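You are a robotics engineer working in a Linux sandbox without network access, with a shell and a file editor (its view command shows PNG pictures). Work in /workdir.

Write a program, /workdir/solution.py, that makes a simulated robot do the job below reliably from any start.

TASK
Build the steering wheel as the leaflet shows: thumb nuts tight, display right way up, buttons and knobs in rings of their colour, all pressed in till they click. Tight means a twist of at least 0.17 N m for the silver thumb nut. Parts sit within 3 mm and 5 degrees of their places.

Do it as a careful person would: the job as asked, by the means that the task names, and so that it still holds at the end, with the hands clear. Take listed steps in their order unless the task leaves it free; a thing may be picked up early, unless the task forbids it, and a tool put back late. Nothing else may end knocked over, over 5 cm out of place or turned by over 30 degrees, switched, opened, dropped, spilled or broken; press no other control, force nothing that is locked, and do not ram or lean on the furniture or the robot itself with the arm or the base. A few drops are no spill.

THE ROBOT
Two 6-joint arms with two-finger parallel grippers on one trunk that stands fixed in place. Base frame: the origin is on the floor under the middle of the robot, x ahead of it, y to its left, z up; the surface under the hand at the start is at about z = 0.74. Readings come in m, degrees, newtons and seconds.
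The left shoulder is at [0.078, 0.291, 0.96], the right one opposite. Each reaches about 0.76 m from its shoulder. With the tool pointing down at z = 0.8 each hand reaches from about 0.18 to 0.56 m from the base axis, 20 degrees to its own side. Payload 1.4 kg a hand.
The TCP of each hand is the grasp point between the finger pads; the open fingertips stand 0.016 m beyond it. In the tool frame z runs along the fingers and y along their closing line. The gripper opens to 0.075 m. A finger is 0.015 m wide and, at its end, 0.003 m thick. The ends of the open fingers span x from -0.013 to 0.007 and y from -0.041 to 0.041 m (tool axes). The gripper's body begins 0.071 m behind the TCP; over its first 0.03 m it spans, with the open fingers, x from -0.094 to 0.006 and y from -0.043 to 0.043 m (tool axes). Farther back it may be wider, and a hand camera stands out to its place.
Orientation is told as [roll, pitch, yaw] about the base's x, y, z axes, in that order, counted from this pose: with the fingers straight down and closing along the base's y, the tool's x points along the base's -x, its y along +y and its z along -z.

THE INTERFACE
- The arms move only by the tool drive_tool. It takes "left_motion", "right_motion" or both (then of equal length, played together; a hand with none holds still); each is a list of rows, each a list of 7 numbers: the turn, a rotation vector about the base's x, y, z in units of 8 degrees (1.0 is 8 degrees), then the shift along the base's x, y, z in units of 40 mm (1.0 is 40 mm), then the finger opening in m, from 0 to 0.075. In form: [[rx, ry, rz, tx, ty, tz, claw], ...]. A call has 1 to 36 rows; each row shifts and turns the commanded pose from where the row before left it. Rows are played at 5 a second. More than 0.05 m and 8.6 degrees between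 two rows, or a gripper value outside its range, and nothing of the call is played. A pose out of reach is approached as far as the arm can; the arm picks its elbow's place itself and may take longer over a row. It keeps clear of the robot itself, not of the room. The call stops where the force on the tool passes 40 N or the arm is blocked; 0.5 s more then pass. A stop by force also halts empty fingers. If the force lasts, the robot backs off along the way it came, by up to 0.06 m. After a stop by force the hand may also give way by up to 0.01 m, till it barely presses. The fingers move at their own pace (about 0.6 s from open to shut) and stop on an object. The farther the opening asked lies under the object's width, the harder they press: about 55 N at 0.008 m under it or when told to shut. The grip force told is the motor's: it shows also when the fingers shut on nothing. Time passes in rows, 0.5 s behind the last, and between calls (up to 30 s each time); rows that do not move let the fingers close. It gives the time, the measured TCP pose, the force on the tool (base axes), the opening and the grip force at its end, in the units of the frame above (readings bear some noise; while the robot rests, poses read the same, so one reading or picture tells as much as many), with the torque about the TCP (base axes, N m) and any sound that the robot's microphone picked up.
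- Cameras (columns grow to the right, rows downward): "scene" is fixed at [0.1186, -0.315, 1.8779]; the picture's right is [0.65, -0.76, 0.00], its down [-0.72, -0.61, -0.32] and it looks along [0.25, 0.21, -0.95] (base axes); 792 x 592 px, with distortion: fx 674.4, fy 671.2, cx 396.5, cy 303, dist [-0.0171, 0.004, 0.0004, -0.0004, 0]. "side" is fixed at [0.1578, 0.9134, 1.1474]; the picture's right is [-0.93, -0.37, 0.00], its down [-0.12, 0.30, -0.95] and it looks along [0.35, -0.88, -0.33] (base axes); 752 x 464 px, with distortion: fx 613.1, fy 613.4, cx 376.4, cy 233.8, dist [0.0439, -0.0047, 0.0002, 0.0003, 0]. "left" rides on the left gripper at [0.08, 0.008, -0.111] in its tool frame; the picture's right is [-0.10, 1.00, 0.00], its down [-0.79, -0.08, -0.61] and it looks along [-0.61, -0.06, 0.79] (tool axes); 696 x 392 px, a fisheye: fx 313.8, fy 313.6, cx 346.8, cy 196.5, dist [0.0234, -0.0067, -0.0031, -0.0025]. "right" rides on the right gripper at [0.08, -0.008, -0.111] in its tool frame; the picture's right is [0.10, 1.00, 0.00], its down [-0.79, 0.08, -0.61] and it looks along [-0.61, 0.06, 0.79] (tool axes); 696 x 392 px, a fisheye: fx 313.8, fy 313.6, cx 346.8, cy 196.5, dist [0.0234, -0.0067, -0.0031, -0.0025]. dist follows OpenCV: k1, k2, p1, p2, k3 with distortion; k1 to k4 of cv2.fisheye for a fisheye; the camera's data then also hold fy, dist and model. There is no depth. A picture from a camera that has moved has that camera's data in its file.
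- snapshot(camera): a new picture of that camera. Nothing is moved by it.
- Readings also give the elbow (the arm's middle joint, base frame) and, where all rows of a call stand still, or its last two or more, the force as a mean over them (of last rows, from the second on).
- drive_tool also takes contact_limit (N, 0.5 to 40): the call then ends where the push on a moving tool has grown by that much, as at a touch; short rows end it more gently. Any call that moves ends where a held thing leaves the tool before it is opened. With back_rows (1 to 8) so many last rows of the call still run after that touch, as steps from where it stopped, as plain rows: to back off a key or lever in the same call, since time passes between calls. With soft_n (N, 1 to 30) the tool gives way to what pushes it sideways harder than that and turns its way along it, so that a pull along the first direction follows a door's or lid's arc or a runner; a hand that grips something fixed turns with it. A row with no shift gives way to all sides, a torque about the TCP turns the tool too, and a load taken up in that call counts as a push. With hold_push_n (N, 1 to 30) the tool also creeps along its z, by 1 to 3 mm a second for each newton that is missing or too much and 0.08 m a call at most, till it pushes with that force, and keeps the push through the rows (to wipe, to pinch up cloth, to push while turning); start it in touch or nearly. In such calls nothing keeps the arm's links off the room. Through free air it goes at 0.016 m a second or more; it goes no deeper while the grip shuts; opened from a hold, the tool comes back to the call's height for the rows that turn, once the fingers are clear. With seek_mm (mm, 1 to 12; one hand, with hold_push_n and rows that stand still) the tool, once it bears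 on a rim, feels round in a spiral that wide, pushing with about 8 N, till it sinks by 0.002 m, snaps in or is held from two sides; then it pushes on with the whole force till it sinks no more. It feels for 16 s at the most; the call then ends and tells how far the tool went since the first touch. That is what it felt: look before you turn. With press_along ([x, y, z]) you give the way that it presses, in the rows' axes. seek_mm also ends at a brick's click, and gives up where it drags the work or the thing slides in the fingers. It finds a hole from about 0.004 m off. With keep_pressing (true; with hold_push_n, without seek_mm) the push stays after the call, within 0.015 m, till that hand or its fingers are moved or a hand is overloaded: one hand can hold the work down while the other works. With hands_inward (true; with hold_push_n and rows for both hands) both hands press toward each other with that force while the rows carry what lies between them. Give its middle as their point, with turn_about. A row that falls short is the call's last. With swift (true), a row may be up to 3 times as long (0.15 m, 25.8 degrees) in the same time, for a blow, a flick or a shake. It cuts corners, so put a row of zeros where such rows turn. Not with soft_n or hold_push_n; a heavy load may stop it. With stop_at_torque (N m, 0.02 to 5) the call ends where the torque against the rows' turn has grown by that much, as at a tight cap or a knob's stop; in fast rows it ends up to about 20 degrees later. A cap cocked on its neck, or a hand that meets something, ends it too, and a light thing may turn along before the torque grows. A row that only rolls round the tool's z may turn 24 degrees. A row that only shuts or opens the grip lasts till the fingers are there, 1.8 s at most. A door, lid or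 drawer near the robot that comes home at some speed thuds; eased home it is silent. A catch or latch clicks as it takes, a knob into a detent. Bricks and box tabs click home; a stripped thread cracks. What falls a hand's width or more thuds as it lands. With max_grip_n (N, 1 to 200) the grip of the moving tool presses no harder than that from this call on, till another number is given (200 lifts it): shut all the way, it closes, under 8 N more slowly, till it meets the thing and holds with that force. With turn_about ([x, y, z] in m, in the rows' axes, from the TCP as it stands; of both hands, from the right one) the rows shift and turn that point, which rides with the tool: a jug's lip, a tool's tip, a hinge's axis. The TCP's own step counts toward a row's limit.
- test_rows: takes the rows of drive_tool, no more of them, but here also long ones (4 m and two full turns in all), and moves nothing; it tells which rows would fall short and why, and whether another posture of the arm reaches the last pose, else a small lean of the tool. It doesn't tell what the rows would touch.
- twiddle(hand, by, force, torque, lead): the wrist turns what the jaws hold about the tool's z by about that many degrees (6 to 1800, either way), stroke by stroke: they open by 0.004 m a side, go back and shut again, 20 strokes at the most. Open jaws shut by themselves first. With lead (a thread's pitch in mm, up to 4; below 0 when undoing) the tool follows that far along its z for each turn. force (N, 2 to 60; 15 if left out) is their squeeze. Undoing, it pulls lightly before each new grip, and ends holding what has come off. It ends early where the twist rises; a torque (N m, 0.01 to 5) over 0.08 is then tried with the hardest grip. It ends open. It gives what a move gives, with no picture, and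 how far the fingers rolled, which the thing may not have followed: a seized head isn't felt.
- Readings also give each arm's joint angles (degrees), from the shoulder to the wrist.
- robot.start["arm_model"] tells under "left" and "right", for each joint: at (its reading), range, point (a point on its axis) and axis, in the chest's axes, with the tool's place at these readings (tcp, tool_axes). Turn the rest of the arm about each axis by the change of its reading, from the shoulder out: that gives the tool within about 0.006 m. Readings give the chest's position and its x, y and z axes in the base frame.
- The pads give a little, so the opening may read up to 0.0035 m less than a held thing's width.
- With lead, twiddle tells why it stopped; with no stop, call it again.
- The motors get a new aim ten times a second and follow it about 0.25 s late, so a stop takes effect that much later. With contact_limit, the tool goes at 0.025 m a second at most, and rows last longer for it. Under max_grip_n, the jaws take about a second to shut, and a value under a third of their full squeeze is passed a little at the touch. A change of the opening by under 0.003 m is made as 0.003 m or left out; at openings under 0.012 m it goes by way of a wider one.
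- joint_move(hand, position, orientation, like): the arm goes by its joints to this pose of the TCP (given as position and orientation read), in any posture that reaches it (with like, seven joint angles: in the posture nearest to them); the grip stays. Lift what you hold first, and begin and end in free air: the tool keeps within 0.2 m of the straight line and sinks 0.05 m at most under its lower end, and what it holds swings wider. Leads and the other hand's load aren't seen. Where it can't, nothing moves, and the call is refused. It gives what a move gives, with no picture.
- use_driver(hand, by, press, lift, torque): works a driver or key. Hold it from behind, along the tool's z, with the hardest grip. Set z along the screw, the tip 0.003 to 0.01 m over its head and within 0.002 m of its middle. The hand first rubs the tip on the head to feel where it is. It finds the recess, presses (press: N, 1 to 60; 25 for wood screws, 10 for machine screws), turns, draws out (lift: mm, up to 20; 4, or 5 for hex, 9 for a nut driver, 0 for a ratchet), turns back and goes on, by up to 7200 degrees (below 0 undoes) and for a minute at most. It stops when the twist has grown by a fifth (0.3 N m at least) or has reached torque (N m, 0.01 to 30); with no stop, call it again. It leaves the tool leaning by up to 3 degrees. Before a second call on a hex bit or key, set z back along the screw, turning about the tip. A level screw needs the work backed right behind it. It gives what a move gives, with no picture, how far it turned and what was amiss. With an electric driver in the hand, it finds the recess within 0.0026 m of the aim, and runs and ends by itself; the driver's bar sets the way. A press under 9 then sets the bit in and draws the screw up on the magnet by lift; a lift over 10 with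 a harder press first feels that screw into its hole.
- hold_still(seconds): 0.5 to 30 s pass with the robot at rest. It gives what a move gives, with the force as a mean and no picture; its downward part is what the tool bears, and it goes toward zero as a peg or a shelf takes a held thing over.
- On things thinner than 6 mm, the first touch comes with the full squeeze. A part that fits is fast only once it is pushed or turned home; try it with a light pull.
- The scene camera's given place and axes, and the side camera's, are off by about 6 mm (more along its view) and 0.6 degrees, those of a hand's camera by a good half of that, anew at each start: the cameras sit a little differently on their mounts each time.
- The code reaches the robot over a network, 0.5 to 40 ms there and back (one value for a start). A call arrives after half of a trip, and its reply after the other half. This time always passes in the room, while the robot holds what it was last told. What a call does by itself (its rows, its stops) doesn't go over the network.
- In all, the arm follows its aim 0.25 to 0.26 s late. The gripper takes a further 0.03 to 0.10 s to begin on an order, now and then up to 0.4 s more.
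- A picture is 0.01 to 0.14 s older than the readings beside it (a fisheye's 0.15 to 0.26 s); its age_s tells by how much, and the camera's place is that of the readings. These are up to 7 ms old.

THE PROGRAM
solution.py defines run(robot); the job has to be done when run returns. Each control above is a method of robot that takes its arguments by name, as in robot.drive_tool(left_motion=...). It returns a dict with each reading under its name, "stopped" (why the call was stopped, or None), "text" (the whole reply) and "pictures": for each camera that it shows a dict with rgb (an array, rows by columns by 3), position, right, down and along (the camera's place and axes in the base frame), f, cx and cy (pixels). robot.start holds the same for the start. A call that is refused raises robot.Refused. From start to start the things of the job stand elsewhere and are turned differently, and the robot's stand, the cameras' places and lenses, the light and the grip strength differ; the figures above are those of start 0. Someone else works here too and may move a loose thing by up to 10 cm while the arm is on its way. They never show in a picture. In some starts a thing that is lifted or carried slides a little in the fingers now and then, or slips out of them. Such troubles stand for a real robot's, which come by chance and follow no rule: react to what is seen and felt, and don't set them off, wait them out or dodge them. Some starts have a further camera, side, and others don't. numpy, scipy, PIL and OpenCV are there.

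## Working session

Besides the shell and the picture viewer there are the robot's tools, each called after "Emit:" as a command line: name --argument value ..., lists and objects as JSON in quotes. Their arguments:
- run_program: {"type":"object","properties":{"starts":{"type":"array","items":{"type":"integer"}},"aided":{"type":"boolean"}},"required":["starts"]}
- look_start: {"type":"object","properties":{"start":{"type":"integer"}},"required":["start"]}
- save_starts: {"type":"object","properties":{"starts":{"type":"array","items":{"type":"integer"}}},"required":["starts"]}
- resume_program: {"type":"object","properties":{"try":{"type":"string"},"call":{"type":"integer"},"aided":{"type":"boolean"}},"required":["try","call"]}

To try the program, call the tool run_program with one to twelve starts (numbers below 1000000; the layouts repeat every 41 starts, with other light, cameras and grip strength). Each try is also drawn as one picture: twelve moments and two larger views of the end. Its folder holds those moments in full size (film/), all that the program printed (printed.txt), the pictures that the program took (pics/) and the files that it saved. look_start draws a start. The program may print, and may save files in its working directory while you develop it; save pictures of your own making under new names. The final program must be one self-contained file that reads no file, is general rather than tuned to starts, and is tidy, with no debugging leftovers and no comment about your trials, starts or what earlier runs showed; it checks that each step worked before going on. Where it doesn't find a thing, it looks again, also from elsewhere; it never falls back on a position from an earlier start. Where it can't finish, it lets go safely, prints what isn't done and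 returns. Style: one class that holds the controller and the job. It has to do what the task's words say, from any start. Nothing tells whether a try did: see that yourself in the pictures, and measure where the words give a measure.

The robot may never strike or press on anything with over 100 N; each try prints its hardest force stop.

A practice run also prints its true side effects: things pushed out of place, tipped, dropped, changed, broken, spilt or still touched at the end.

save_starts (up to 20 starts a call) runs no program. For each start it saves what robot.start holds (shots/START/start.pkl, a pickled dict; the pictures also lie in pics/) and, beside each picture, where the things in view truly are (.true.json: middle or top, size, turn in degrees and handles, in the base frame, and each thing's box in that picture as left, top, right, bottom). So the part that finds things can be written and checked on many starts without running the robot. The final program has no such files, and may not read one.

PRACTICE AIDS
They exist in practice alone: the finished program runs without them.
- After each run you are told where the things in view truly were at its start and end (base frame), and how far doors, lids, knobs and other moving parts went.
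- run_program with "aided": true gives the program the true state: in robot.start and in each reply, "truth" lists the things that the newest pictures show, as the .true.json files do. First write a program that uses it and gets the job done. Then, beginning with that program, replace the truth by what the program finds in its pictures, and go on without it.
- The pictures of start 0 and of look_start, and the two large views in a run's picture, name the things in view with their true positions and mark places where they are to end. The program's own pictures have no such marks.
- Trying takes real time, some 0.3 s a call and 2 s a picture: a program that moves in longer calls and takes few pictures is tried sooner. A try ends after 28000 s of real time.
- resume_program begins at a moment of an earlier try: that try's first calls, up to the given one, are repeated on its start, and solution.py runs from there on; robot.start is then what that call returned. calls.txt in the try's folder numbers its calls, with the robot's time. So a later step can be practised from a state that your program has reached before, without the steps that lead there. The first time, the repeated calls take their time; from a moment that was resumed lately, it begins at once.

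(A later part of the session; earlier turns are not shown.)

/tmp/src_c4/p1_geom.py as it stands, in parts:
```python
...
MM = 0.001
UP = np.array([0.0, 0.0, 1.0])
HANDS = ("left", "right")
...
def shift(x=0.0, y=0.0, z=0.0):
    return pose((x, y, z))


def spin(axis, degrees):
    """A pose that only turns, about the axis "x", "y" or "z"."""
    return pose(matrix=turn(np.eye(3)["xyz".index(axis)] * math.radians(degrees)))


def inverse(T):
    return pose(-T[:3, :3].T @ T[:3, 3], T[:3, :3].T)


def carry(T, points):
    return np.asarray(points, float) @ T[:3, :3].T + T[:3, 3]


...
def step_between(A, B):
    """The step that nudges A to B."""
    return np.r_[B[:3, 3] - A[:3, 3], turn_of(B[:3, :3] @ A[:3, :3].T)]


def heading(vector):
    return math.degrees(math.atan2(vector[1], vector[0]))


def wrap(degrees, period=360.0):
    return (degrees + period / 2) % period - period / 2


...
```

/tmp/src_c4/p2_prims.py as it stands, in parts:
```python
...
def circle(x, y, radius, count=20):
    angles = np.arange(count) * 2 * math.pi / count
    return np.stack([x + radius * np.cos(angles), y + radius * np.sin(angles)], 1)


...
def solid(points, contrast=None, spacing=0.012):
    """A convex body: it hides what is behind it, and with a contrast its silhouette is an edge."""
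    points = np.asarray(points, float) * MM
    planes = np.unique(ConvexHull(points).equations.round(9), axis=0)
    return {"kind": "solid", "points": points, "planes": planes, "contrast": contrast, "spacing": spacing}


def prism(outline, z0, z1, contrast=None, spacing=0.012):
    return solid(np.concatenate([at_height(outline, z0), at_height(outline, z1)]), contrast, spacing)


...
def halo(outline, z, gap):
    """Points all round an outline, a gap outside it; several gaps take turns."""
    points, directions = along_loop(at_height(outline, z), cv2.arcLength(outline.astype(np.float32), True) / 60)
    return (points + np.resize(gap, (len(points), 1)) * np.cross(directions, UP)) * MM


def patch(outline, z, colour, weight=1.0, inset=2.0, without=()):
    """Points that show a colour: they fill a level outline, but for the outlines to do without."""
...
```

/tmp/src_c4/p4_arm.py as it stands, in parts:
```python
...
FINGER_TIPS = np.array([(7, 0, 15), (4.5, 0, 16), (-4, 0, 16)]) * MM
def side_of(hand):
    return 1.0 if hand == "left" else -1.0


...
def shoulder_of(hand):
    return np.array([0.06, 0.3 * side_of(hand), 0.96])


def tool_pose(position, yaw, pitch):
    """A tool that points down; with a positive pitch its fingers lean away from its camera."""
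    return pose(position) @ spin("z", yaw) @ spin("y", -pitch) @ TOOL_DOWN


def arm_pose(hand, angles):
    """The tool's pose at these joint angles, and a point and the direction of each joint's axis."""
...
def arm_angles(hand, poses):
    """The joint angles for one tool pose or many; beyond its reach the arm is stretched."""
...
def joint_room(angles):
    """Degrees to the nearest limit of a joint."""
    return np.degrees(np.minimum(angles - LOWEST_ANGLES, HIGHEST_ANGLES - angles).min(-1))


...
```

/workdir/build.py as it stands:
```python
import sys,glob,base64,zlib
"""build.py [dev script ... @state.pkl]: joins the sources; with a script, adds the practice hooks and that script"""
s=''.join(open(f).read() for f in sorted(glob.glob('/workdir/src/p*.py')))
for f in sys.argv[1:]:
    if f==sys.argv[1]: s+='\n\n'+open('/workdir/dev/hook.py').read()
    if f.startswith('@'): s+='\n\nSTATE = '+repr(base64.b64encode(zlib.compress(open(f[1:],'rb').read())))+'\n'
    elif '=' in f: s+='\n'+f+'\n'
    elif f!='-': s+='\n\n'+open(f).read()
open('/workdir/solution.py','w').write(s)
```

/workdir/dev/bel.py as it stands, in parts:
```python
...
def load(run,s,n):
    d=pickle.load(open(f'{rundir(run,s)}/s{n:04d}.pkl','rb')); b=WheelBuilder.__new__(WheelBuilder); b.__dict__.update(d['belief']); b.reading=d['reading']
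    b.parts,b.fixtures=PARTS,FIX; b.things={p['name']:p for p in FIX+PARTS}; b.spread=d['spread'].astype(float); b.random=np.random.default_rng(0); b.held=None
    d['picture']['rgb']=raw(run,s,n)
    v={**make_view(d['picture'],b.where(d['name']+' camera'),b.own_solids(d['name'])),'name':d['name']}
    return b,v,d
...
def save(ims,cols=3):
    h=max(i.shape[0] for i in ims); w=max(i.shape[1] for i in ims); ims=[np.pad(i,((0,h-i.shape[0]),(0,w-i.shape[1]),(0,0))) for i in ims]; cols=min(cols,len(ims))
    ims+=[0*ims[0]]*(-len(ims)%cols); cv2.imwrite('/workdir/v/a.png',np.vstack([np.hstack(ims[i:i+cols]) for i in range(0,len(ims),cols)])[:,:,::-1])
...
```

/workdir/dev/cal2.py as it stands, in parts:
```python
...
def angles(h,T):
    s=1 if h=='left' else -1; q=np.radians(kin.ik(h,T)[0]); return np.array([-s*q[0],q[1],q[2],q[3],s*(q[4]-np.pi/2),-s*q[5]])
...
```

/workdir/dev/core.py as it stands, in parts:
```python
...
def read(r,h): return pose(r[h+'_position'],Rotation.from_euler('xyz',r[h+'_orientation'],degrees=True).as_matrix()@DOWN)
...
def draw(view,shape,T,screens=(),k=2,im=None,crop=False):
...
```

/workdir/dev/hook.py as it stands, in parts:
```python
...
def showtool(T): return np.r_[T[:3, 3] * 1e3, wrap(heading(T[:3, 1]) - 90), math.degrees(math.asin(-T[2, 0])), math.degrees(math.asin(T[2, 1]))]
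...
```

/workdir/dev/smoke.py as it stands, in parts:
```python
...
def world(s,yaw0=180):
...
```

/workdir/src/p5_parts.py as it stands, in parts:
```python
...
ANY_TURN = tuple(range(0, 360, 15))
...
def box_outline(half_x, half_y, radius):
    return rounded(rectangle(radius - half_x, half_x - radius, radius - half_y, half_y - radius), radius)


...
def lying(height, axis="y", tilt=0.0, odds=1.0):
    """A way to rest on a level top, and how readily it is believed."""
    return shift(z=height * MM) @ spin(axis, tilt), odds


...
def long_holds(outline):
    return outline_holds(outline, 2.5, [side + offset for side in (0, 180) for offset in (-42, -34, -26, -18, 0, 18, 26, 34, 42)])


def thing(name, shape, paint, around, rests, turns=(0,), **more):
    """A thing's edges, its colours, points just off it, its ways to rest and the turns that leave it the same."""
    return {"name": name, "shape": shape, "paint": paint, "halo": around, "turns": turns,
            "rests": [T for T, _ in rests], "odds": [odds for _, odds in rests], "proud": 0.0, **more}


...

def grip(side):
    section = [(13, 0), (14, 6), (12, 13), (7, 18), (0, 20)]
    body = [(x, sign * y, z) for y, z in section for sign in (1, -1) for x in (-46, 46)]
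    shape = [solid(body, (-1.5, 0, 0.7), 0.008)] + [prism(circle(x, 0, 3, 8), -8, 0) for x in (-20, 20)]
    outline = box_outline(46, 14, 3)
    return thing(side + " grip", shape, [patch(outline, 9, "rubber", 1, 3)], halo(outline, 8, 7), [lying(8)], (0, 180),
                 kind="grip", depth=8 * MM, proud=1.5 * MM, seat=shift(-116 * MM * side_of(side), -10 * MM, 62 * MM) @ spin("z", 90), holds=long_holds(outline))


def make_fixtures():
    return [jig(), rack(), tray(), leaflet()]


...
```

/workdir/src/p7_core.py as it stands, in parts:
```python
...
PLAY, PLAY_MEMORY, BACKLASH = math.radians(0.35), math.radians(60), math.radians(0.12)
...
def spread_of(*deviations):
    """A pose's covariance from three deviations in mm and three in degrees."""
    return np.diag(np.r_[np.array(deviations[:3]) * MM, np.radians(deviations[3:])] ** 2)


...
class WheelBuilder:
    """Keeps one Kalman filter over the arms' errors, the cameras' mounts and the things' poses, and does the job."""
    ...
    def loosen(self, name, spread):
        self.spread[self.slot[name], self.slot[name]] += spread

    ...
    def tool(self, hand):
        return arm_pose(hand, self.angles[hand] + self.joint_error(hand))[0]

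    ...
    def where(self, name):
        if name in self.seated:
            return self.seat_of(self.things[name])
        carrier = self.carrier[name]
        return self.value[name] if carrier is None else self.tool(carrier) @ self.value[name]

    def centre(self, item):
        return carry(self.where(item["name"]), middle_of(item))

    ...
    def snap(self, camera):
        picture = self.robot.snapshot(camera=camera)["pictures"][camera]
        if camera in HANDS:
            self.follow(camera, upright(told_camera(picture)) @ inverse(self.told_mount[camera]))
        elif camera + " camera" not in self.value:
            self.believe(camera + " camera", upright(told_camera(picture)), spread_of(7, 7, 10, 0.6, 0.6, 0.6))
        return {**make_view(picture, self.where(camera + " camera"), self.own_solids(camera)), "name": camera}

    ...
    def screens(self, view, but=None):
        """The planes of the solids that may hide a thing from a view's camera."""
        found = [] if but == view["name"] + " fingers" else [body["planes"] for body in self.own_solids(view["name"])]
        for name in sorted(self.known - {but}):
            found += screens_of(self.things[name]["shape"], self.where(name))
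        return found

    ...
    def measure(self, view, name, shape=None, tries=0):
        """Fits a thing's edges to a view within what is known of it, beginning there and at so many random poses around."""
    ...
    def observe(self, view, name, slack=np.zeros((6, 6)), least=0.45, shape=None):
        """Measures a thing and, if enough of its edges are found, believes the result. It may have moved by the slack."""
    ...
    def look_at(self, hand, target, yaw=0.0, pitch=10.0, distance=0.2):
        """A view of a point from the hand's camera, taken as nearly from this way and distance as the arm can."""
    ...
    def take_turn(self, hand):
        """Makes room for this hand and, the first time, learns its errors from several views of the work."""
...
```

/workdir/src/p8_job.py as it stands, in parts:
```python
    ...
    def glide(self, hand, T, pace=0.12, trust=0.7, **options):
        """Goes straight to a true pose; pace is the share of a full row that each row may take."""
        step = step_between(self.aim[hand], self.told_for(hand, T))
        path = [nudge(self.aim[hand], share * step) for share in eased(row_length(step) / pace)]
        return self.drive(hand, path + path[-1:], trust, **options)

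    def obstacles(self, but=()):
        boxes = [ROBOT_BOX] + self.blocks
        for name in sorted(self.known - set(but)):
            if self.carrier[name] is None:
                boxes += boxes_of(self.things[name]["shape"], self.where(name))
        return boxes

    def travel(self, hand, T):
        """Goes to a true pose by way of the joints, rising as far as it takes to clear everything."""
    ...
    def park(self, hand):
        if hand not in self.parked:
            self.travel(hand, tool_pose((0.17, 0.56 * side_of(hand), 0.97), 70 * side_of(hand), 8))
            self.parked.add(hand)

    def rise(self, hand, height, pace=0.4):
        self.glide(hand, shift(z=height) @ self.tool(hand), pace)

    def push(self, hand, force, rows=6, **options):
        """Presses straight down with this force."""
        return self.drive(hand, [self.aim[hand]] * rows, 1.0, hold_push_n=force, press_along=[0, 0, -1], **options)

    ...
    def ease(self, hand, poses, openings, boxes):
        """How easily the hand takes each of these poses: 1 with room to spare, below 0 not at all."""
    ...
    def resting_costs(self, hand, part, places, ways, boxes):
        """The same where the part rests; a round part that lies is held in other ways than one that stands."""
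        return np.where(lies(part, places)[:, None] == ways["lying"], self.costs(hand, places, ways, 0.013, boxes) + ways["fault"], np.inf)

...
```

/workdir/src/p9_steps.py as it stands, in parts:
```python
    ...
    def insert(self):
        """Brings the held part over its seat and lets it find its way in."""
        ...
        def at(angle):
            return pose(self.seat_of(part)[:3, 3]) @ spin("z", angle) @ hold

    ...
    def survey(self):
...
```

View /workdir/v/a.png

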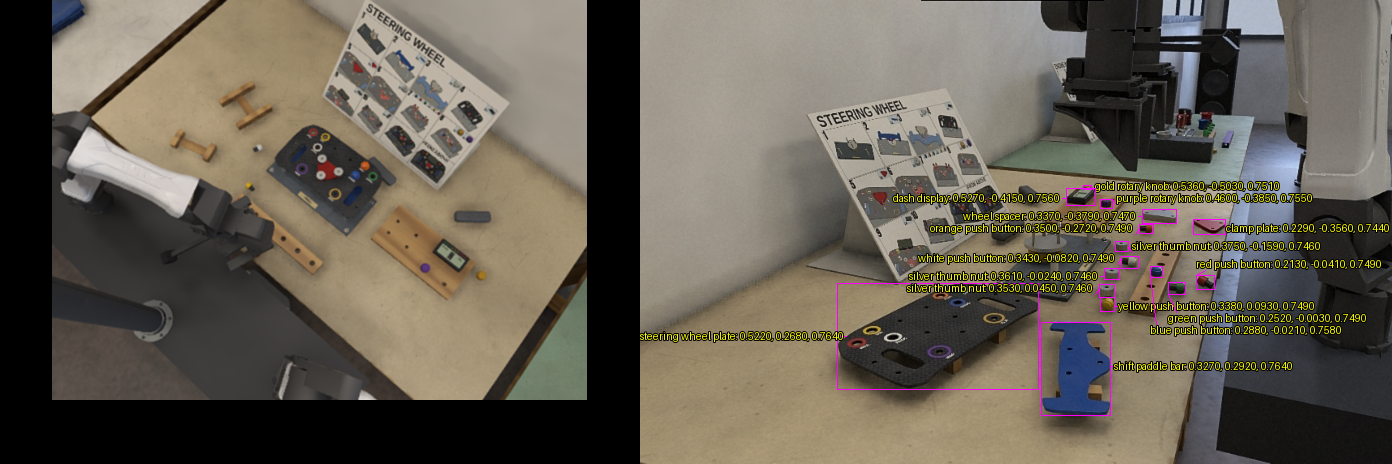

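```bash
cd /workdir && cat dev/p2.py | head -40; ls dev/worlds | wc -l; python - <<'E'
import re
s=open('/workdir/src/p5_parts.py').read()
old=s[s.index("def grip(side):"):s.index("def make_fixtures")]
new='''def grip(side):
    arcs = np.radians([0, 30, 60, 90])
    corner = 7 * np.array([(math.cos(e) * math.cos(a), math.cos(e) * math.sin(a), math.sin(e)) for e in arcs for a in arcs])
    body = np.concatenate([(corner + (39, 7, 3)) * signs for signs in itertools.product((1, -1), repeat=3)]) + 10 * UP
    shape = [solid(body, ((-1.5, 0, 0.7), (1.2, 1.2, 1.2)), 0.008)] + [prism(circle(x, 0, 2.8, 8), -8, 0) for x in (-20, 20)]
    outline = box_outline(46, 14, 3)
    return thing(side + " grip", shape, [patch(outline, 10, "rubber", 1, 3)], halo(outline, 8, 7), [lying(8), lying(7, "x", 42, 0.9)], (0, 180),
                 kind="grip", depth=8 * MM, proud=1.5 * MM, seat=shift(-116 * MM * side_of(side), -10 * MM, 62 * MM) @ spin("z", 90), holds=long_holds(outline))


'''
s=s.replace(old,new)
s=s.replace("[side + offset for side in (0, 180) for offset in (-42, -34, -26, -18, 0, 18, 26, 34, 42)]","(0, 180)")
open('/workdir/src/p5_parts.py','w').write(s)
E
cat > dev/p3.py <<'E'
import sys; sys.path.insert(0,'/workdir/dev')
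from smoke import *
import smoke
for s in map(int,sys.argv[1:]):
    b=world(s); out=[]
    for p in b.parts:
        n=p['name']
        if n not in b.known: out.append(f'{n}:unknown'); continue
        T=b.where(n); r=min(np.linalg.norm((T[:3,3]-shoulder_of(h))[:2]) for h in HANDS)
        best=min(b.resting_costs(h,p,T[None],p['holds'],b.obstacles([n])).min() for h in HANDS)
        free=min(b.resting_costs(h,p,T[None],p['holds'],[]).min() for h in HANDS)
        h=min(HANDS,key=lambda h:np.linalg.norm((T[:3,3]-shoulder_of(h))[:2]))
        ax=T[:3,2] if p['turns'] is ANY_TURN else T[:3,0]
        if best>1.6: out.append(f"{n} {(T[:3,3]*1e3).round().astype(int)} r{r:.2f} ax{wrap(heading(ax)-heading(T[:3,3]-shoulder_of(h)),180):.0f} t{math.degrees(math.acos(min(T[2,2],1))):.0f} c{best:.1f} {'FAR' if free>1.6 else 'hem'}")
        b.known.discard(n)
    print(s,'; '.join(out),flush=True)
E
(python dev/p3.py $(seq 0 20) > /tmp/a.txt 2>&1 &  python dev/p3.py $(seq 21 40) > /tmp/b.txt 2>&1; wait); cat /tmp/a.txt /tmp/b.txt
```

```text
from p1 import *
import collections
def why(b,p,h,poses,widths):
    room=joint_room(arm_angles(h,poses)); ok=room>2
    if not ok.any(): return f'{h[0]}:reach'
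    c=collections.Counter(); poses=poses[ok]; fingers,body=gripper_points(float(np.median(widths))+.013); gaps={}
    for n in list(b.known-{p['name']})+['robot','blocks']:
        B=[ROBOT_BOX] if n=='robot' else b.blocks if n=='blocks' else boxes_of(b.things[n]['shape'],b.where(n))
        gaps[n+' F']=clearance(shift(z=.003)@poses,fingers,B,.005)/.004; gaps[n+' B']=clearance(poses,body,B,.016)/.015
    gaps['table']=(lowest(poses,body)-TABLE)/.015
    K=list(gaps); G=np.array([gaps[k] for k in K]); i=G.min(0).argmax()
    return f'{h[0]}:{ok.sum()} best {G[:,i].min():.1f} '+','.join(K[j] for j in np.flatnonzero(G[:,i]<.1))
def one(a):
    s,names=a; b=world(s); out=[]
    for p in b.parts:
        n=p['name']
        if n not in b.known: continue
        if 'bar' in n or 'wheel' in n: b.blocks.append(box_around(carry(b.where(n),at_height(rectangle(-.06,.06,-.04,.04),0)),heading(b.where(n)[:3,0])))
        if n[:3] in names:
            W=p['holds']; T=b.where(n); m=W['lying']==(p['turns'] is ANY_TURN and abs(T[2,2])<.7)
            seats=np.array([b.seat_of(p)@spin('z',a) for a in p['turns']])
            out.append(f"{s} {n} {show(T).round().astype(int)[:4]} take "+' '.join(why(b,p,h,T@W['poses'][m],W['widths']) for h in HANDS)+' seat '+' '.join('%.1f'%b.costs(h,p,seats,W,.008)[:,m&(W['poses'][:,2,2]<-.22)].min() for h in HANDS))
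        if n=='wheel plate': b.value[n]=b.seat_of(p)
        b.seated.append(n)
    return out
jobs=[(1,'gre ora'),(2,'rig'),(3,'red'),(4,'red'),(5,'whi blu lef'),(6,'red yel rig'),(7,'rig'),(9,'lef rig'),(10,'rig'),(11,'blu gol lef'),(13,'cla'),(14,'whi rig'),(15,'lef'),(16,'yel lef rig'),(17,'rig'),(26,'lef'),(30,'spa'),(31,'lef rig'),(32,'lef'),(35,'lef'),(38,'red'),(40,'dis lef rig')]
for r in mp.Pool(2).map(one,jobs,1): print('\n'.join(r))
41
0 
1 orange button [ 190 -365  749] r0.14 ax4 t90 cinf hem; green button [ 347 -197  749] r0.30 ax9 t90 cinf hem
2 display [ 640 -386  752] r0.59 ax80 t0 cinf FAR; right grip [690  -3 748] r0.70 ax70 t0 cinf FAR
3 red button [ 329 -213  749] r0.28 ax-65 t73 cinf hem
4 red button [348 -71 749] r0.37 ax14 t73 cinf hem; display [ 623 -417  752] r0.58 ax-79 t0 cinf FAR; right grip [ 710 -268  748] r0.65 ax-53 t0 cinf FAR
5 white button [ 325 -191  749] r0.29 ax-80 t90 cinf hem; blue button [327 -67 749] r0.35 ax48 t90 cinf hem
6 yellow button [241  86 749] r0.28 ax-88 t90 cinf hem; red button [238  -4 749] r0.35 ax35 t73 cinf hem
7 left grip [ 682 -364  748] r0.63 ax-60 t0 cinf FAR
8 blue button [184 -78 749] r0.25 ax-87 t90 cinf hem; green button [192  -4 749] r0.32 ax83 t90 cinf hem
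9 display [ 754 -359  748] r0.70 ax30 t0 cinf hem; left grip [ 786 -470  748] r0.75 ax-86 t0 cinf FAR; right grip [ 803 -715  748] r0.85 ax29 t0 cinf FAR
10 left grip [ 672 -238  748] r0.61 ax79 t0 cinf FAR
11 blue button [346 -38 749] r0.39 ax68 t90 cinf hem; gold knob [ 742 -501  748] r0.71 ax16 t0 cinf FAR; left grip [686 -31 748] r0.68 ax66 t0 cinf FAR
12 
13 clamp plate [ 737 -575  740] r0.73 ax-74 t0 cinf FAR; left grip [ 595 -784  748] r0.72 ax41 t0 cinf FAR
14 white button [320 -46 749] r0.36 ax50 t90 cinf hem
15 display [ 615 -388  752] r0.56 ax-81 t0 cinf FAR; left grip [655 -69 748] r0.64 ax82 t0 cinf FAR
16 yellow button [437 188 749] r0.39 ax87 t90 cinf hem; display [ 610 -307  752] r0.55 ax-87 t0 cinf FAR; left grip [704  35 748] r0.70 ax49 t0 cinf hem; right grip [728 -95 748] r0.70 ax-78 t0 cinf FAR
17 
18 right grip [ 653 -142  748] r0.61 ax73 t0 cinf FAR
19 
20 
21 yellow button [190  55 749] r0.28 ax-86 t90 cinf hem; green button [188   1 749] r0.33 ax75 t90 cinf hem; left grip [ 665 -341  748] r0.61 ax80 t0 cinf FAR
22 
23 display [ 647 -290  748] r0.59 ax78 t0 cinf FAR
24 blue button [234 -91 749] r0.27 ax-25 t90 cinf hem; yellow button [353  32 749] r0.40 ax77 t90 cinf hem; red button [ 234 -153  749] r0.23 ax-28 t73 cinf hem; green button [226   2 749] r0.34 ax47 t90 cinf hem; right grip:unknown
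25 display [ 608 -235  748] r0.55 ax-81 t0 cinf FAR
26 display [ 697 -316  752] r0.64 ax-81 t0 cinf FAR
27 display [ 743 -262  748] r0.68 ax-65 t0 cinf FAR
28 
29 display [ 700 -416  748] r0.65 ax67 t0 cinf FAR; right grip:unknown
30 spacer [696 -55 740] r0.68 ax-86 t0 c1.7 hem
31 display [ 644 -343  752] r0.59 ax-68 t0 cinf FAR; left grip [636 -82 748] r0.62 ax-85 t0 cinf hem
32 left grip [ 732 -468  748] r0.69 ax89 t0 cinf FAR
33 
34 
35 display [ 703 -364  752] r0.65 ax-57 t0 cinf FAR
36 
37 yellow button [272  39 749] r0.34 ax-43 t90 cinf hem; orange button [ 201 -328  749] r0.14 ax-5 t90 cinf hem; green button [273 -16 749] r0.36 ax-43 t90 cinf hem
38 red button [ 421 -257  749] r0.36 ax81 t73 cinf hem; display [ 682 -509  752] r0.66 ax-74 t0 cinf FAR; left grip [ 614 -769  748] r0.73 ax40 t0 cinf FAR
39 spacer [707 -97 740] r0.68 ax-23 t0 c1.7 hem; display [ 698 -360  752] r0.64 ax-68 t0 cinf FAR
40 display [ 704 -425  752] r0.66 ax-78 t0 cinf FAR; left grip [ 701 -151  748] r0.66 ax-55 t0 cinf FAR
```

```bash
cd /workdir && dev/L 018 12 862 890 190 | grep -v "wheel plate"; dev/L 018 12 924 929 150; cd dev; python - <<'E'
from bel import *
ims=[]
for n in (924,929,931):
    b,v,d=load('018',12,n)
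    if n>924: b.loosen('left grip',spread_of(5,3,5,20,20,20))
    f=b.measure(v,'left grip',None,40); print(n,f['share'],f['count'],(inverse(b.tool('right'))@f['pose']).round(3))
    ims.append(draw(v,b.things['left grip']['shape'],f['pose'],b.screens(v,'left grip'),k=3,crop=480))
save(ims)
E
```

```text
[862] seen_at_seat -> (([-0. , -0.1, 0.3, -0.6, 0.6, -0.]), '| true [451 -100 805] y141 t0 bel-true [4.3 -3.8 0.2] y-91 t0')
[862] ==== display t1786
[862] plan -> right cost 0.58 tool [502 -455 771 -96 -12 0] rel pitch 12 w43.0 seat
[863] d r n14 t1790 F [-0.2 0.3 -0.4] tz -0.01 w75.0 g0 
[864] see r tray ok 0.87 n181 [-1.8 0.8 -2.5 0.1 0.2 0.2] sd [3.8 3.5 3. 0.4 0.6 0.5] 
[864] spot r display 1.08 p1.08 e0.99 r-1 [502 -428 752 -96 0] | true [503 -421 756] y-95 t0 bel-true [-0.5 -7.1 -0.1] y-96 t0
[865] d r n16 t1794 F [2.3 -0.5 -0.7] tz 0.0 w75.0 g0 
[866] see r tray ok 0.82/0.83 n141 [-0.4 -0.5 0.9 -0.3 -0. 0.2] sd [3.8 3.4 3. 0.4 0.6 0.5] 
[866] see r display ok 0.97 n209 [-0. -0.1 -0.4 0.3 -0.3 -0.1] sd [0.6 0.6 0.7 0.3 0.2 0.3] | true [503 -421 756] y-95 t0 bel-true [-0.7 -7.1 -0.2] y-96 t0
[866] plan -> right cost 0.54 tool [499 -454 771 -96 -16 0] rel pitch 16 w43.0 seat
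[867] d r n10 t1797 F [-3.1 2.2 0.2] tz 0.03 w56.0 g0 
[868] see r display ok 0.90 n246 [-3.1 1.2 -2.6 0.7 0.4 -0.5] sd [2.9 3.2 3.1 0.5 0.6 0.5] | true [503 -421 756] y-95 t0 bel-true [-1. -7.1 -0.2] y-96 t0
[869] d r n7 t1799 F [-0.7 0.2 0.5] tz 0.0 w56.0 g0 
[870] see r display ok 0.90 n282 [1. -1.2 -0.4 0.3 -0.6 0.] sd [1.5 1.7 1.7 0.4 0.4 0.3] | true [503 -421 756] y-95 t0 bel-true [-1.3 -7.2 -0.2] y-96 t0
[871] d r n6 t1801 F [0.8 -0.2 0.1] tz -0.01 w56.0 g0 
[872] d r n6 t1803 {'contact_limit': 8} F [-0.4 -0.5 2.3] tz 0.04 w56.0 g0 
[873] d r n1 t1804 F [-1.8 0.1 2.7] tz -0.01 w43.2 g55 
[874] d r n6 t1806 F [0.4 -0.6 -1.9] tz 0.08 w43.2 g55 
[875] see r display ok 0.84/0.86 n306 [0.4 1.4 1.5 1.3 -3. -0.8] sd [1.5 1.5 1.5 3. 2. 2.] | true [503 -421 782] y-96 t1 bel-true [-0.6 -3.9 2.1] y-97 t4
[876] d r n19 t1811 F [-1.7 -0.7 0.] tz 0.05 w43.2 g55 
[877] see r display ok 0.65/0.67 n308 [-0. 0.2 0.5 1. -0.6 0.1] sd [0.3 0.3 0.6 0.7 0.8 0.3] | true [557 -41 850] y-90 t2 bel-true [6.2 -7.4 0.2] y-91 t4
[877] look_at_work -> (([8.6, 4.7, 42.9]), 'tilt 3.9')
[878] d r n7 t1813 F [-2.5 -1.4 -0.7] tz -0.03 w43.2 g54 
[879] see r display ok 0.60/0.61 n309 [0.1 0.1 0.4 0.5 -0.6 0.] sd [0.3 0.3 0.5 0.6 0.7 0.2] | true [553 -47 835] y-90 t4 bel-true [3.6 -3.9 -0.2] y-91 t2
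[879] look_at_work -> (([4.3, -1.2, 28.7]), 'tilt 1.7')
[880] d r n5 t1815 F [0. -0.3 -0.8] tz 0.01 w43.2 g55 
[881] see r display NO 0.43/0.32 n309 [-0.2 0. -0.1 -0.4 0. 0.1] sd [0.2 0.3 0.4 0.6 0.6 0.2] | true [546 -47 820] y-90 t7 bel-true [5. -5.3 0.5] y-91 t1
[881] look_at_work -> (([-2.4, -1. , 14.9]), 'tilt 0.7')
[882] d r n6 t1818 F [-1.1 -0.1 -1.] tz 0.03 w43.2 g55 
[883] d r n8 t1819 {'contact_limit': 4} F [-2.8 -0.8 -0.8] tz -0.04 w43.2 g54 row 3: TOUCH 
[884] see r display ok 0.53/0.55 n310 [0.2 0.1 0.5 0.2 -0.7 0.1] sd [0.3 0.4 0.5 0.7 0.6 0.3] | true [551 -46 819] y-90 t6 bel-true [5.2 -5.8 0.5] y-91 t1
[884] look_at_work -> (([3. , 0.4, 12.5]), 'tilt 1.0')
[884] height_over_seat -> 12.5
[885] d r n2 t1837 {'hold_push_n': 8, 'seek_mm': 4} F [-1.1 -3.1 7.6] tz 0.07 w43.2 g55 {'went since the first tou': [0.0, -0.0013, -0.004]}
[886] see r display NO 0.40/0.29 n309 [-0.2 -0. 0. -0.6 -0. 0.1] sd [0.3 0.4 0.5 0.7 0.6 0.3] | true [549 -46 808] y-89 t3 bel-true [5.8 -5.2 -2.6] y-90 t4
[886] look_at_work -> (([0.2, 0.5, -0.]), 'tilt 4.0')
[886] height_over_seat -> -0.0
[887] d r n6 t1839 {'hold_push_n': 2} F [-3.4 -2.3 5.] tz 0.01 w43.2 g55 
[887] release 
[888] d r n1 t1840 F [-4.1 -1.2 0.9] tz 0.06 w54.3 g1 
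[889] d r n6 t1842 F [-2.4 0.1 -0.1] tz 0.01 w54.2 g0 
[890] seen_at_seat -> (None, '| true [549 -46 807] y-90 t0 bel-true [4.6 -5.6 -1.1] y-91 t0')
[890] TROUBLE in seat the display did not stay at its seat
[890] recover 
[924] see r left grip ok 0.67/0.67 n106 [-0.7 3.6 -2. 0.3 0.2 0.4] sd [1.6 2. 2.2 0.4 0.4 0.3] 
[925] d r n6 t1921 F [-0.5 -1.3 1.8] tz 0.02 w43.0 g0 
[926] d r n6 t1923 {'contact_limit': 8} F [-2.2 -0.3 0.4] tz 0.0 w43.0 g0 
[927] d r n1 t1924 F [-2.4 -0.7 -0.1] tz 0.0 w27.9 g55 
[928] d r n7 t1926 F [-0.2 0. -0.8] tz 0.03 w27.9 g55 
[929] see r left grip NO 0.22/0.40 n87 [1.6 0. 2. 3.2 6.9 1.4] sd [1.5 1.5 1.5 2.6 2.5 2.] 
924 0.8001736087501051 102 [[ 0.894  0.289 -0.343 -0.025]
 [ 0.308 -0.951  0.001 -0.011]
 [-0.326 -0.106 -0.939  0.056]
 [ 0.     0.     0.     1.   ]]
929 0.8849247208564287 70 [[ 0.964  0.113 -0.239 -0.04 ]
 [ 0.138 -0.986  0.09  -0.006]
 [-0.226 -0.12  -0.967  0.029]
 [ 0.     0.     0.     1.   ]]
931 0.9389965106856625 60 [[ 0.975  0.129 -0.18  -0.044]
 [ 0.177 -0.942  0.285 -0.008]
 [-0.132 -0.31  -0.942  0.03 ]
 [ 0.     0.     0.     1.   ]]
```

View /workdir/v/a.png

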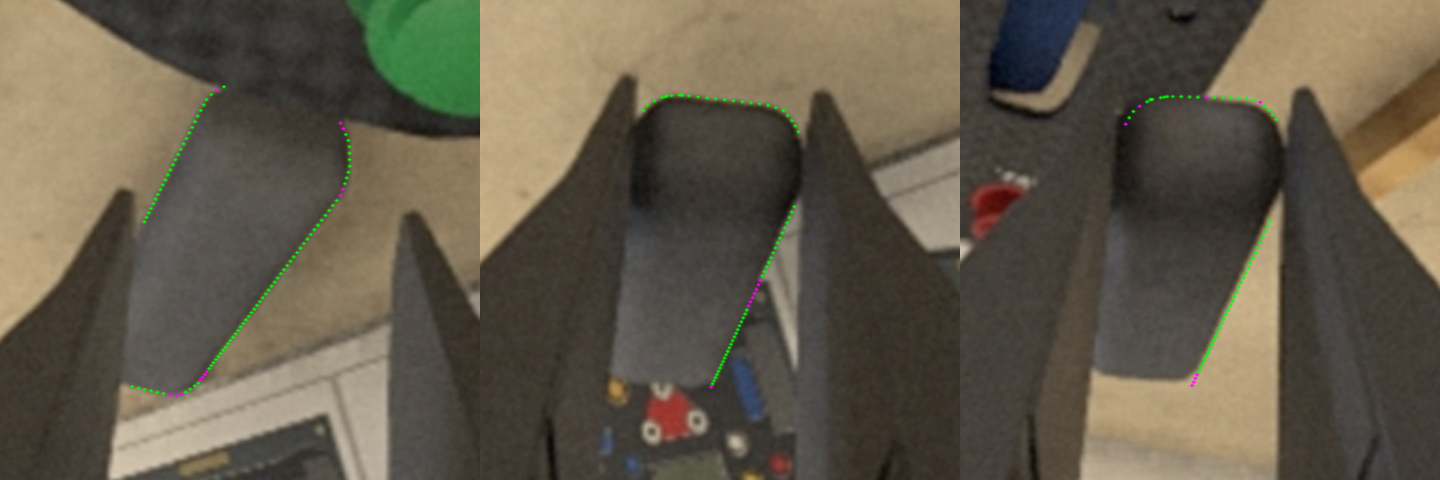

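```bash
cd /workdir/dev && python - <<'E'
from bel import *
ims=[]
for s in (9,13,38,40,11,16):
    im=cv2.imread(f'../shots/{s}/pics/000_scene.png')[:,:,::-1]; im=cv2.resize(im,None,fx=.7,fy=.7,interpolation=cv2.INTER_AREA); cv2.putText(im,str(s),(5,20),0,.7,(255,255,0),2); ims.append(im)
save(ims)
E
```

```text
(no output)
```

View /workdir/v/a.png

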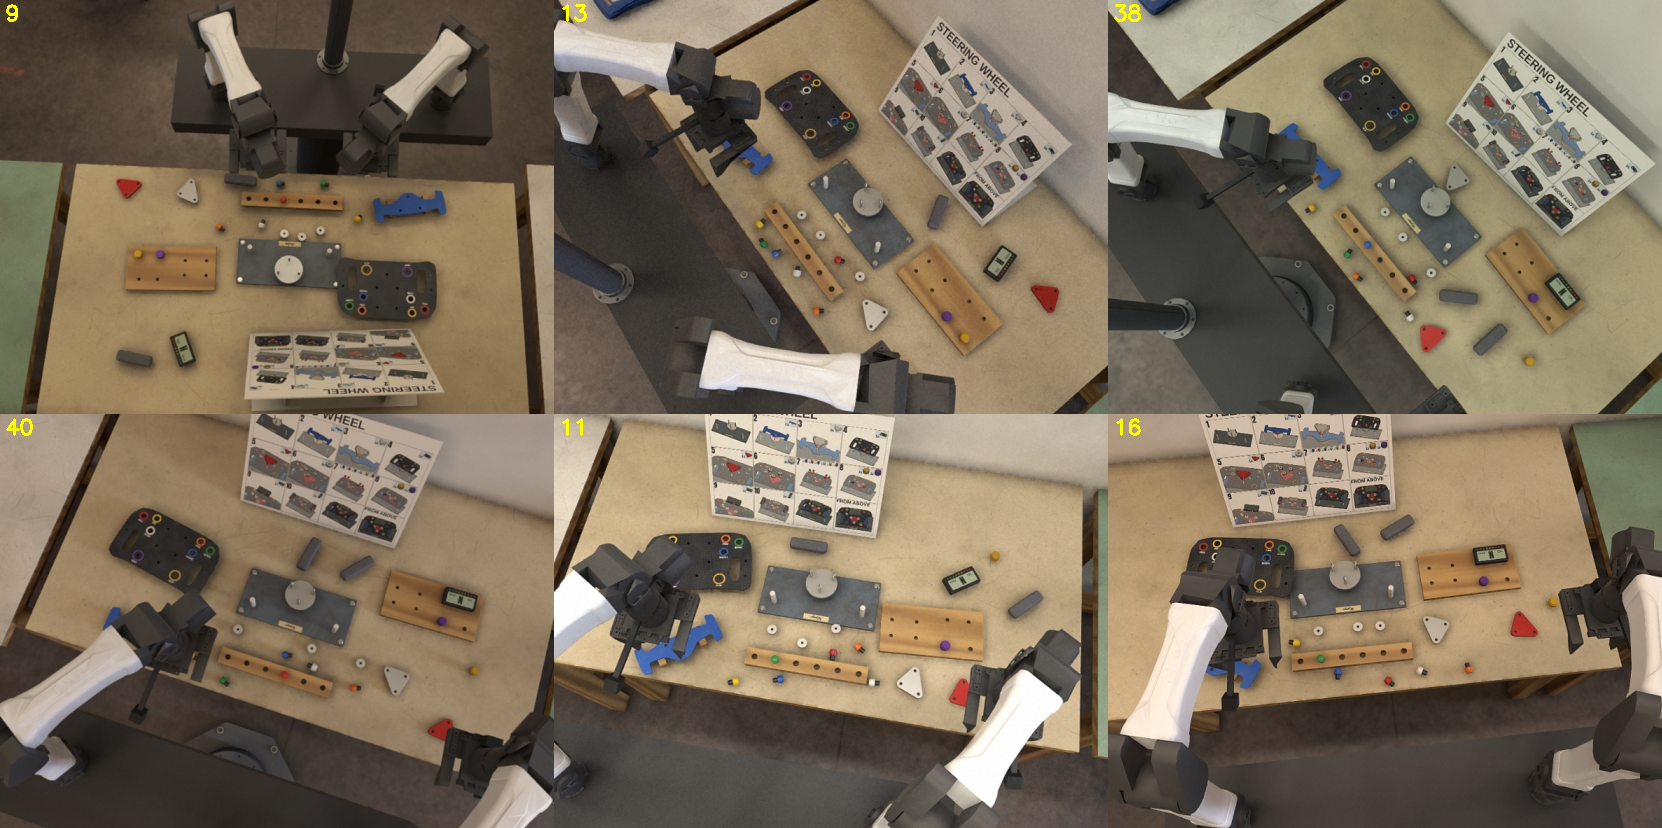

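```bash
cd /workdir && cat > dev/e8.py <<'E'
def run(robot):
    b = WheelBuilder(robot); b.survey(); hand = 'right'; b.take_turn(hand)
    b.observe(b.look_at(hand, b.centre(b.things['tray']), 0, 10, .25), 'tray')
    def low(w):
        T = inverse(b.where('tray')) @ b.tool(hand)
        P = np.concatenate([FINGER_TIPS + (0, s * w / 2, 0) for s in (1, -1)])
        return 'tcp %.2f low %.2f pitch %.1f roll %.1f' % (T[2, 3] * 1e3 - 12, carry(T, P)[:, 2].min() * 1e3 - 12, *showtool(T)[4:])
    for w, pitches in ((.031, (-35, -25, -15, -5, 5, 15, 30, 45)), (0., (-20, 0, 30))):
        for pitch in pitches:
            best = None
            for yaw in range(-180, 180, 10):
                T = tool_pose((0, 0, 0), yaw, pitch); tips = carry(T, FINGER_TIPS); T[:3, 3] = carry(b.where('tray'), (-.066, 0, .012)) - tips[tips[:, 2].argmin()]
                e = b.ease(hand, (shift(z=.004) @ T)[None], w, b.obstacles())[0]
                if best is None or e > best[0]: best = e, T
            e, T = best
            if e < .1: print('skip', pitch); continue
            on = inverse(b.where('tray')) @ T; at = lambda h: shift(z=h) @ b.where('tray') @ on
            b.opening[hand] = w; b.travel(hand, at(.04)); b.observe(b.snap(hand), 'tray'); b.glide(hand, at(.012)); b.observe(b.snap(hand), 'tray'); out = [low(w)]
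            b.glide(hand, at(-.006), .03, contact_limit=4); out.append('read ' + low(w)[:20]); b.loosen(hand + ' play', np.eye(6) * PLAY ** 2 / 4); b.observe(b.snap(hand), 'tray'); out.append('F%.0f ' % b.reading[hand + '_contact_force'][2] + low(w))
            b.push(hand, 6); b.loosen(hand + ' play', np.eye(6) * PLAY ** 2 / 4); b.observe(b.snap(hand), 'tray'); out.append('F%.0f ' % b.reading[hand + '_contact_force'][2] + low(w))
            print(w, pitch, ' | '.join(out)); b.rise(hand, .04)
    b.park('right'); hand = 'left'; b.opening[hand] = .04
    b.travel(hand, tool_pose((.38, .15, .88), 0, 0)); rng = np.random.default_rng(0); res = []; t0 = _time.time()
    while len(res) < 420:
        yaw, pitch = rng.uniform(-200, 100), rng.uniform(-35, 50); y = rng.uniform(-.15, .5); z = rng.choice([.757, .78, .82, .87, .92])
        path = [tool_pose((x, y, z), yaw, pitch) for x in np.r_[.34, np.arange(.33, .12, -.007)]]
        A = arm_angles(hand, np.array(path)); room = joint_room(A)
        if room[0] < 3 or room[8] < 1: continue
        path = path[:np.r_[np.flatnonzero(room < 0), len(path)][0]]
        a0 = b.angles[hand]; lead = [arm_pose(hand, a)[0] for a in np.linspace(a0, A[0], 6)[1:-1]]
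        way = [b.aim[hand]] + lead + path
        steps = np.array([step_between(P, Q) for P, Q in zip(way, way[1:])])
        rows = np.column_stack([np.degrees(steps[:, 3:]) / 8, steps[:, :3] / .04, np.full(len(steps), .04)])
        try: r = robot.test_rows(left_motion=rows.tolist())
        except robot.Refused as e: r = {'text': 'REFUSED ' + str(e)}
        res.append((np.array(way[1:]), r['text'], {k: v for k, v in r.items() if k not in ('pictures', 'truth', 'text')}))
        if len(res) < 3: print(r['text'][:600])
        if _time.time() - t0 > 900: break
    pickle.dump(res, open('self.pkl', 'wb')); print(len(res), _time.time() - t0)
E
python build.py dev/e8.py && python -c "import solution" && rm -f log.txt
```

```text
(no output)
```

Emit:
run_program --starts '[0]' --aided true

```text
start 0: the program ran to its end; ended at 187 s after 538 calls; force stops 0; side effects: none; picture: runs/019_start0/film.png
truly, at the start (base frame, m): shift paddle bar middle [0.327, 0.292, 0.764], turned -74.0 degrees; wheel spacer middle [0.337, -0.379, 0.747], turned -5.0 degrees; steering wheel plate middle [0.522, 0.268, 0.764], turned -104.0 degrees; clamp plate middle [0.229, -0.356, 0.744], turned -53.0 degrees; silver thumb nut middle [0.353, 0.045, 0.746], turned 146.0 degrees; silver thumb nut middle [0.361, -0.024, 0.746], turned -61.0 degrees; silver thumb nut middle [0.375, -0.159, 0.746], turned -78.0 degrees; red push button middle [0.213, -0.041, 0.749], turned 163.0 degrees; yellow push button middle [0.338, 0.093, 0.749], turned -95.0 degrees; white push button middle [0.343, -0.082, 0.749], turned -3.0 degrees; green push button middle [0.252, -0.003, 0.749], turned 5.0 degrees; orange push button middle [0.35, -0.272, 0.749], turned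 16.0 degrees; blue push button middle [0.288, -0.021, 0.758], turned -90.0 degrees; purple rotary knob middle [0.46, -0.385, 0.755], turned -90.0 degrees; gold rotary knob middle [0.536, -0.503, 0.751], turned -2.0 degrees; dash display middle [0.527, -0.415, 0.756], turned -90.0 degrees
truly, at the end (base frame, m): shift paddle bar middle [0.327, 0.292, 0.764], turned -74.0 degrees; wheel spacer middle [0.337, -0.379, 0.747], turned -5.0 degrees; steering wheel plate middle [0.522, 0.268, 0.764], turned -104.0 degrees; clamp plate middle [0.229, -0.356, 0.744], turned -53.0 degrees; silver thumb nut middle [0.353, 0.045, 0.746], turned 146.0 degrees; silver thumb nut middle [0.361, -0.024, 0.746], turned -61.0 degrees; silver thumb nut middle [0.375, -0.159, 0.746], turned -78.0 degrees; red push button middle [0.213, -0.041, 0.749], turned 163.0 degrees; yellow push button middle [0.338, 0.093, 0.749], turned -95.0 degrees; white push button middle [0.343, -0.082, 0.749], turned -3.0 degrees; green push button middle [0.252, -0.003, 0.749], turned 5.0 degrees; orange push button middle [0.35, -0.272, 0.749], turned 16.0 degrees; blue push button middle [0.288, -0.021, 0.758], turned -90.0 degrees; purple rotary knob middle [0.46, -0.385, 0.755], turned -90.0 degrees; gold rotary knob middle [0.536, -0.503, 0.751], turned -2.0 degrees; dash display middle [0.527, -0.415, 0.756], turned -90.0 degrees
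0.031 -35 tcp 26.40 low 10.94 pitch -34.7 roll 0.1 | read tcp 19.50 low 4.11 p | F2 tcp 18.50 low 3.11 pitch -35.9 roll -0.3 | F8 tcp 18.03 low 2.79 pitch -37.2 roll -0.3
0.031 -25 tcp 27.45 low 11.11 pitch -24.5 roll 0.4 | read tcp 19.00 low 2.82 p | F1 tcp 18.53 low 2.35 pitch -25.6 roll -0.1 | F6 tcp 18.34 low 2.18 pitch -26.6 roll -0.2
0.031 -15 tcp 30.47 low 13.92 pitch -15.1 roll -0.2 | read tcp 19.11 low 2.55 p | F3 tcp 18.39 low 1.82 pitch -15.2 roll -0.3 | F9 tcp 18.17 low 1.59 pitch -15.4 roll -0.3
0.031 -5 tcp 32.19 low 15.88 pitch -5.2 roll -0.0 | read tcp 18.16 low 1.86 p | F3 tcp 17.61 low 1.32 pitch -5.0 roll 0.0 | F7 tcp 17.44 low 1.14 pitch -5.1 roll -0.0
0.031 5 tcp 32.65 low 16.32 pitch 5.0 roll -0.0 | read tcp 18.05 low 1.71 p | F4 tcp 17.59 low 1.25 pitch 4.9 roll -0.0 | F8 tcp 17.44 low 1.09 pitch 5.0 roll -0.1
0.031 15 tcp 31.78 low 15.16 pitch 14.7 roll 0.0 | read tcp 18.95 low 2.31 p | F0 tcp 18.26 low 1.60 pitch 14.8 roll -0.2 | F8 tcp 18.15 low 1.45 pitch 15.1 roll -0.3
0.031 30 tcp 31.16 low 14.53 pitch 29.9 roll -0.5 | read tcp 19.13 low 2.54 p | F3 tcp 18.30 low 1.67 pitch 30.2 roll -0.5 | F10 tcp 18.17 low 1.59 pitch 30.6 roll -0.4
0.031 45 tcp 28.30 low 12.59 pitch 44.3 roll 0.3 | read tcp 17.53 low 1.96 p | F2 tcp 16.79 low 1.24 pitch 45.3 roll 0.1 | F6 tcp 16.57 low 1.03 pitch 47.2 roll 0.8
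0.0 -20 tcp 27.59 low 11.19 pitch -20.3 roll -0.0 | read tcp 19.22 low 2.83 p | F-0 tcp 18.75 low 2.37 pitch -20.6 roll -0.1 | F7 tcp 18.69 low 2.33 pitch -21.3 roll -0.2
0.0 0 tcp 28.93 low 12.93 pitch -0.1 roll -0.7 | read tcp 17.82 low 1.80 p | F4 tcp 17.20 low 1.18 pitch -0.3 roll -0.5 | F8 tcp 17.09 low 1.06 pitch -0.3 roll -0.1
0.0 30 tcp 31.11 low 14.62 pitch 30.0 roll -0.6 | read tcp 18.75 low 2.27 p | F3 tcp 17.89 low 1.40 pitch 30.1 roll -0.7 | F11 tcp 17.70 low 1.23 pitch 30.6 roll -0.6
every row is in reach
left hand would fall short: row 31, 32, 33, 34, 35, 36 (row 31: the arm would meet the robot's body; short by 0.006 m and 0.0 degrees; no clear posture reaches the last pose from here)
420 48.357420921325684
```

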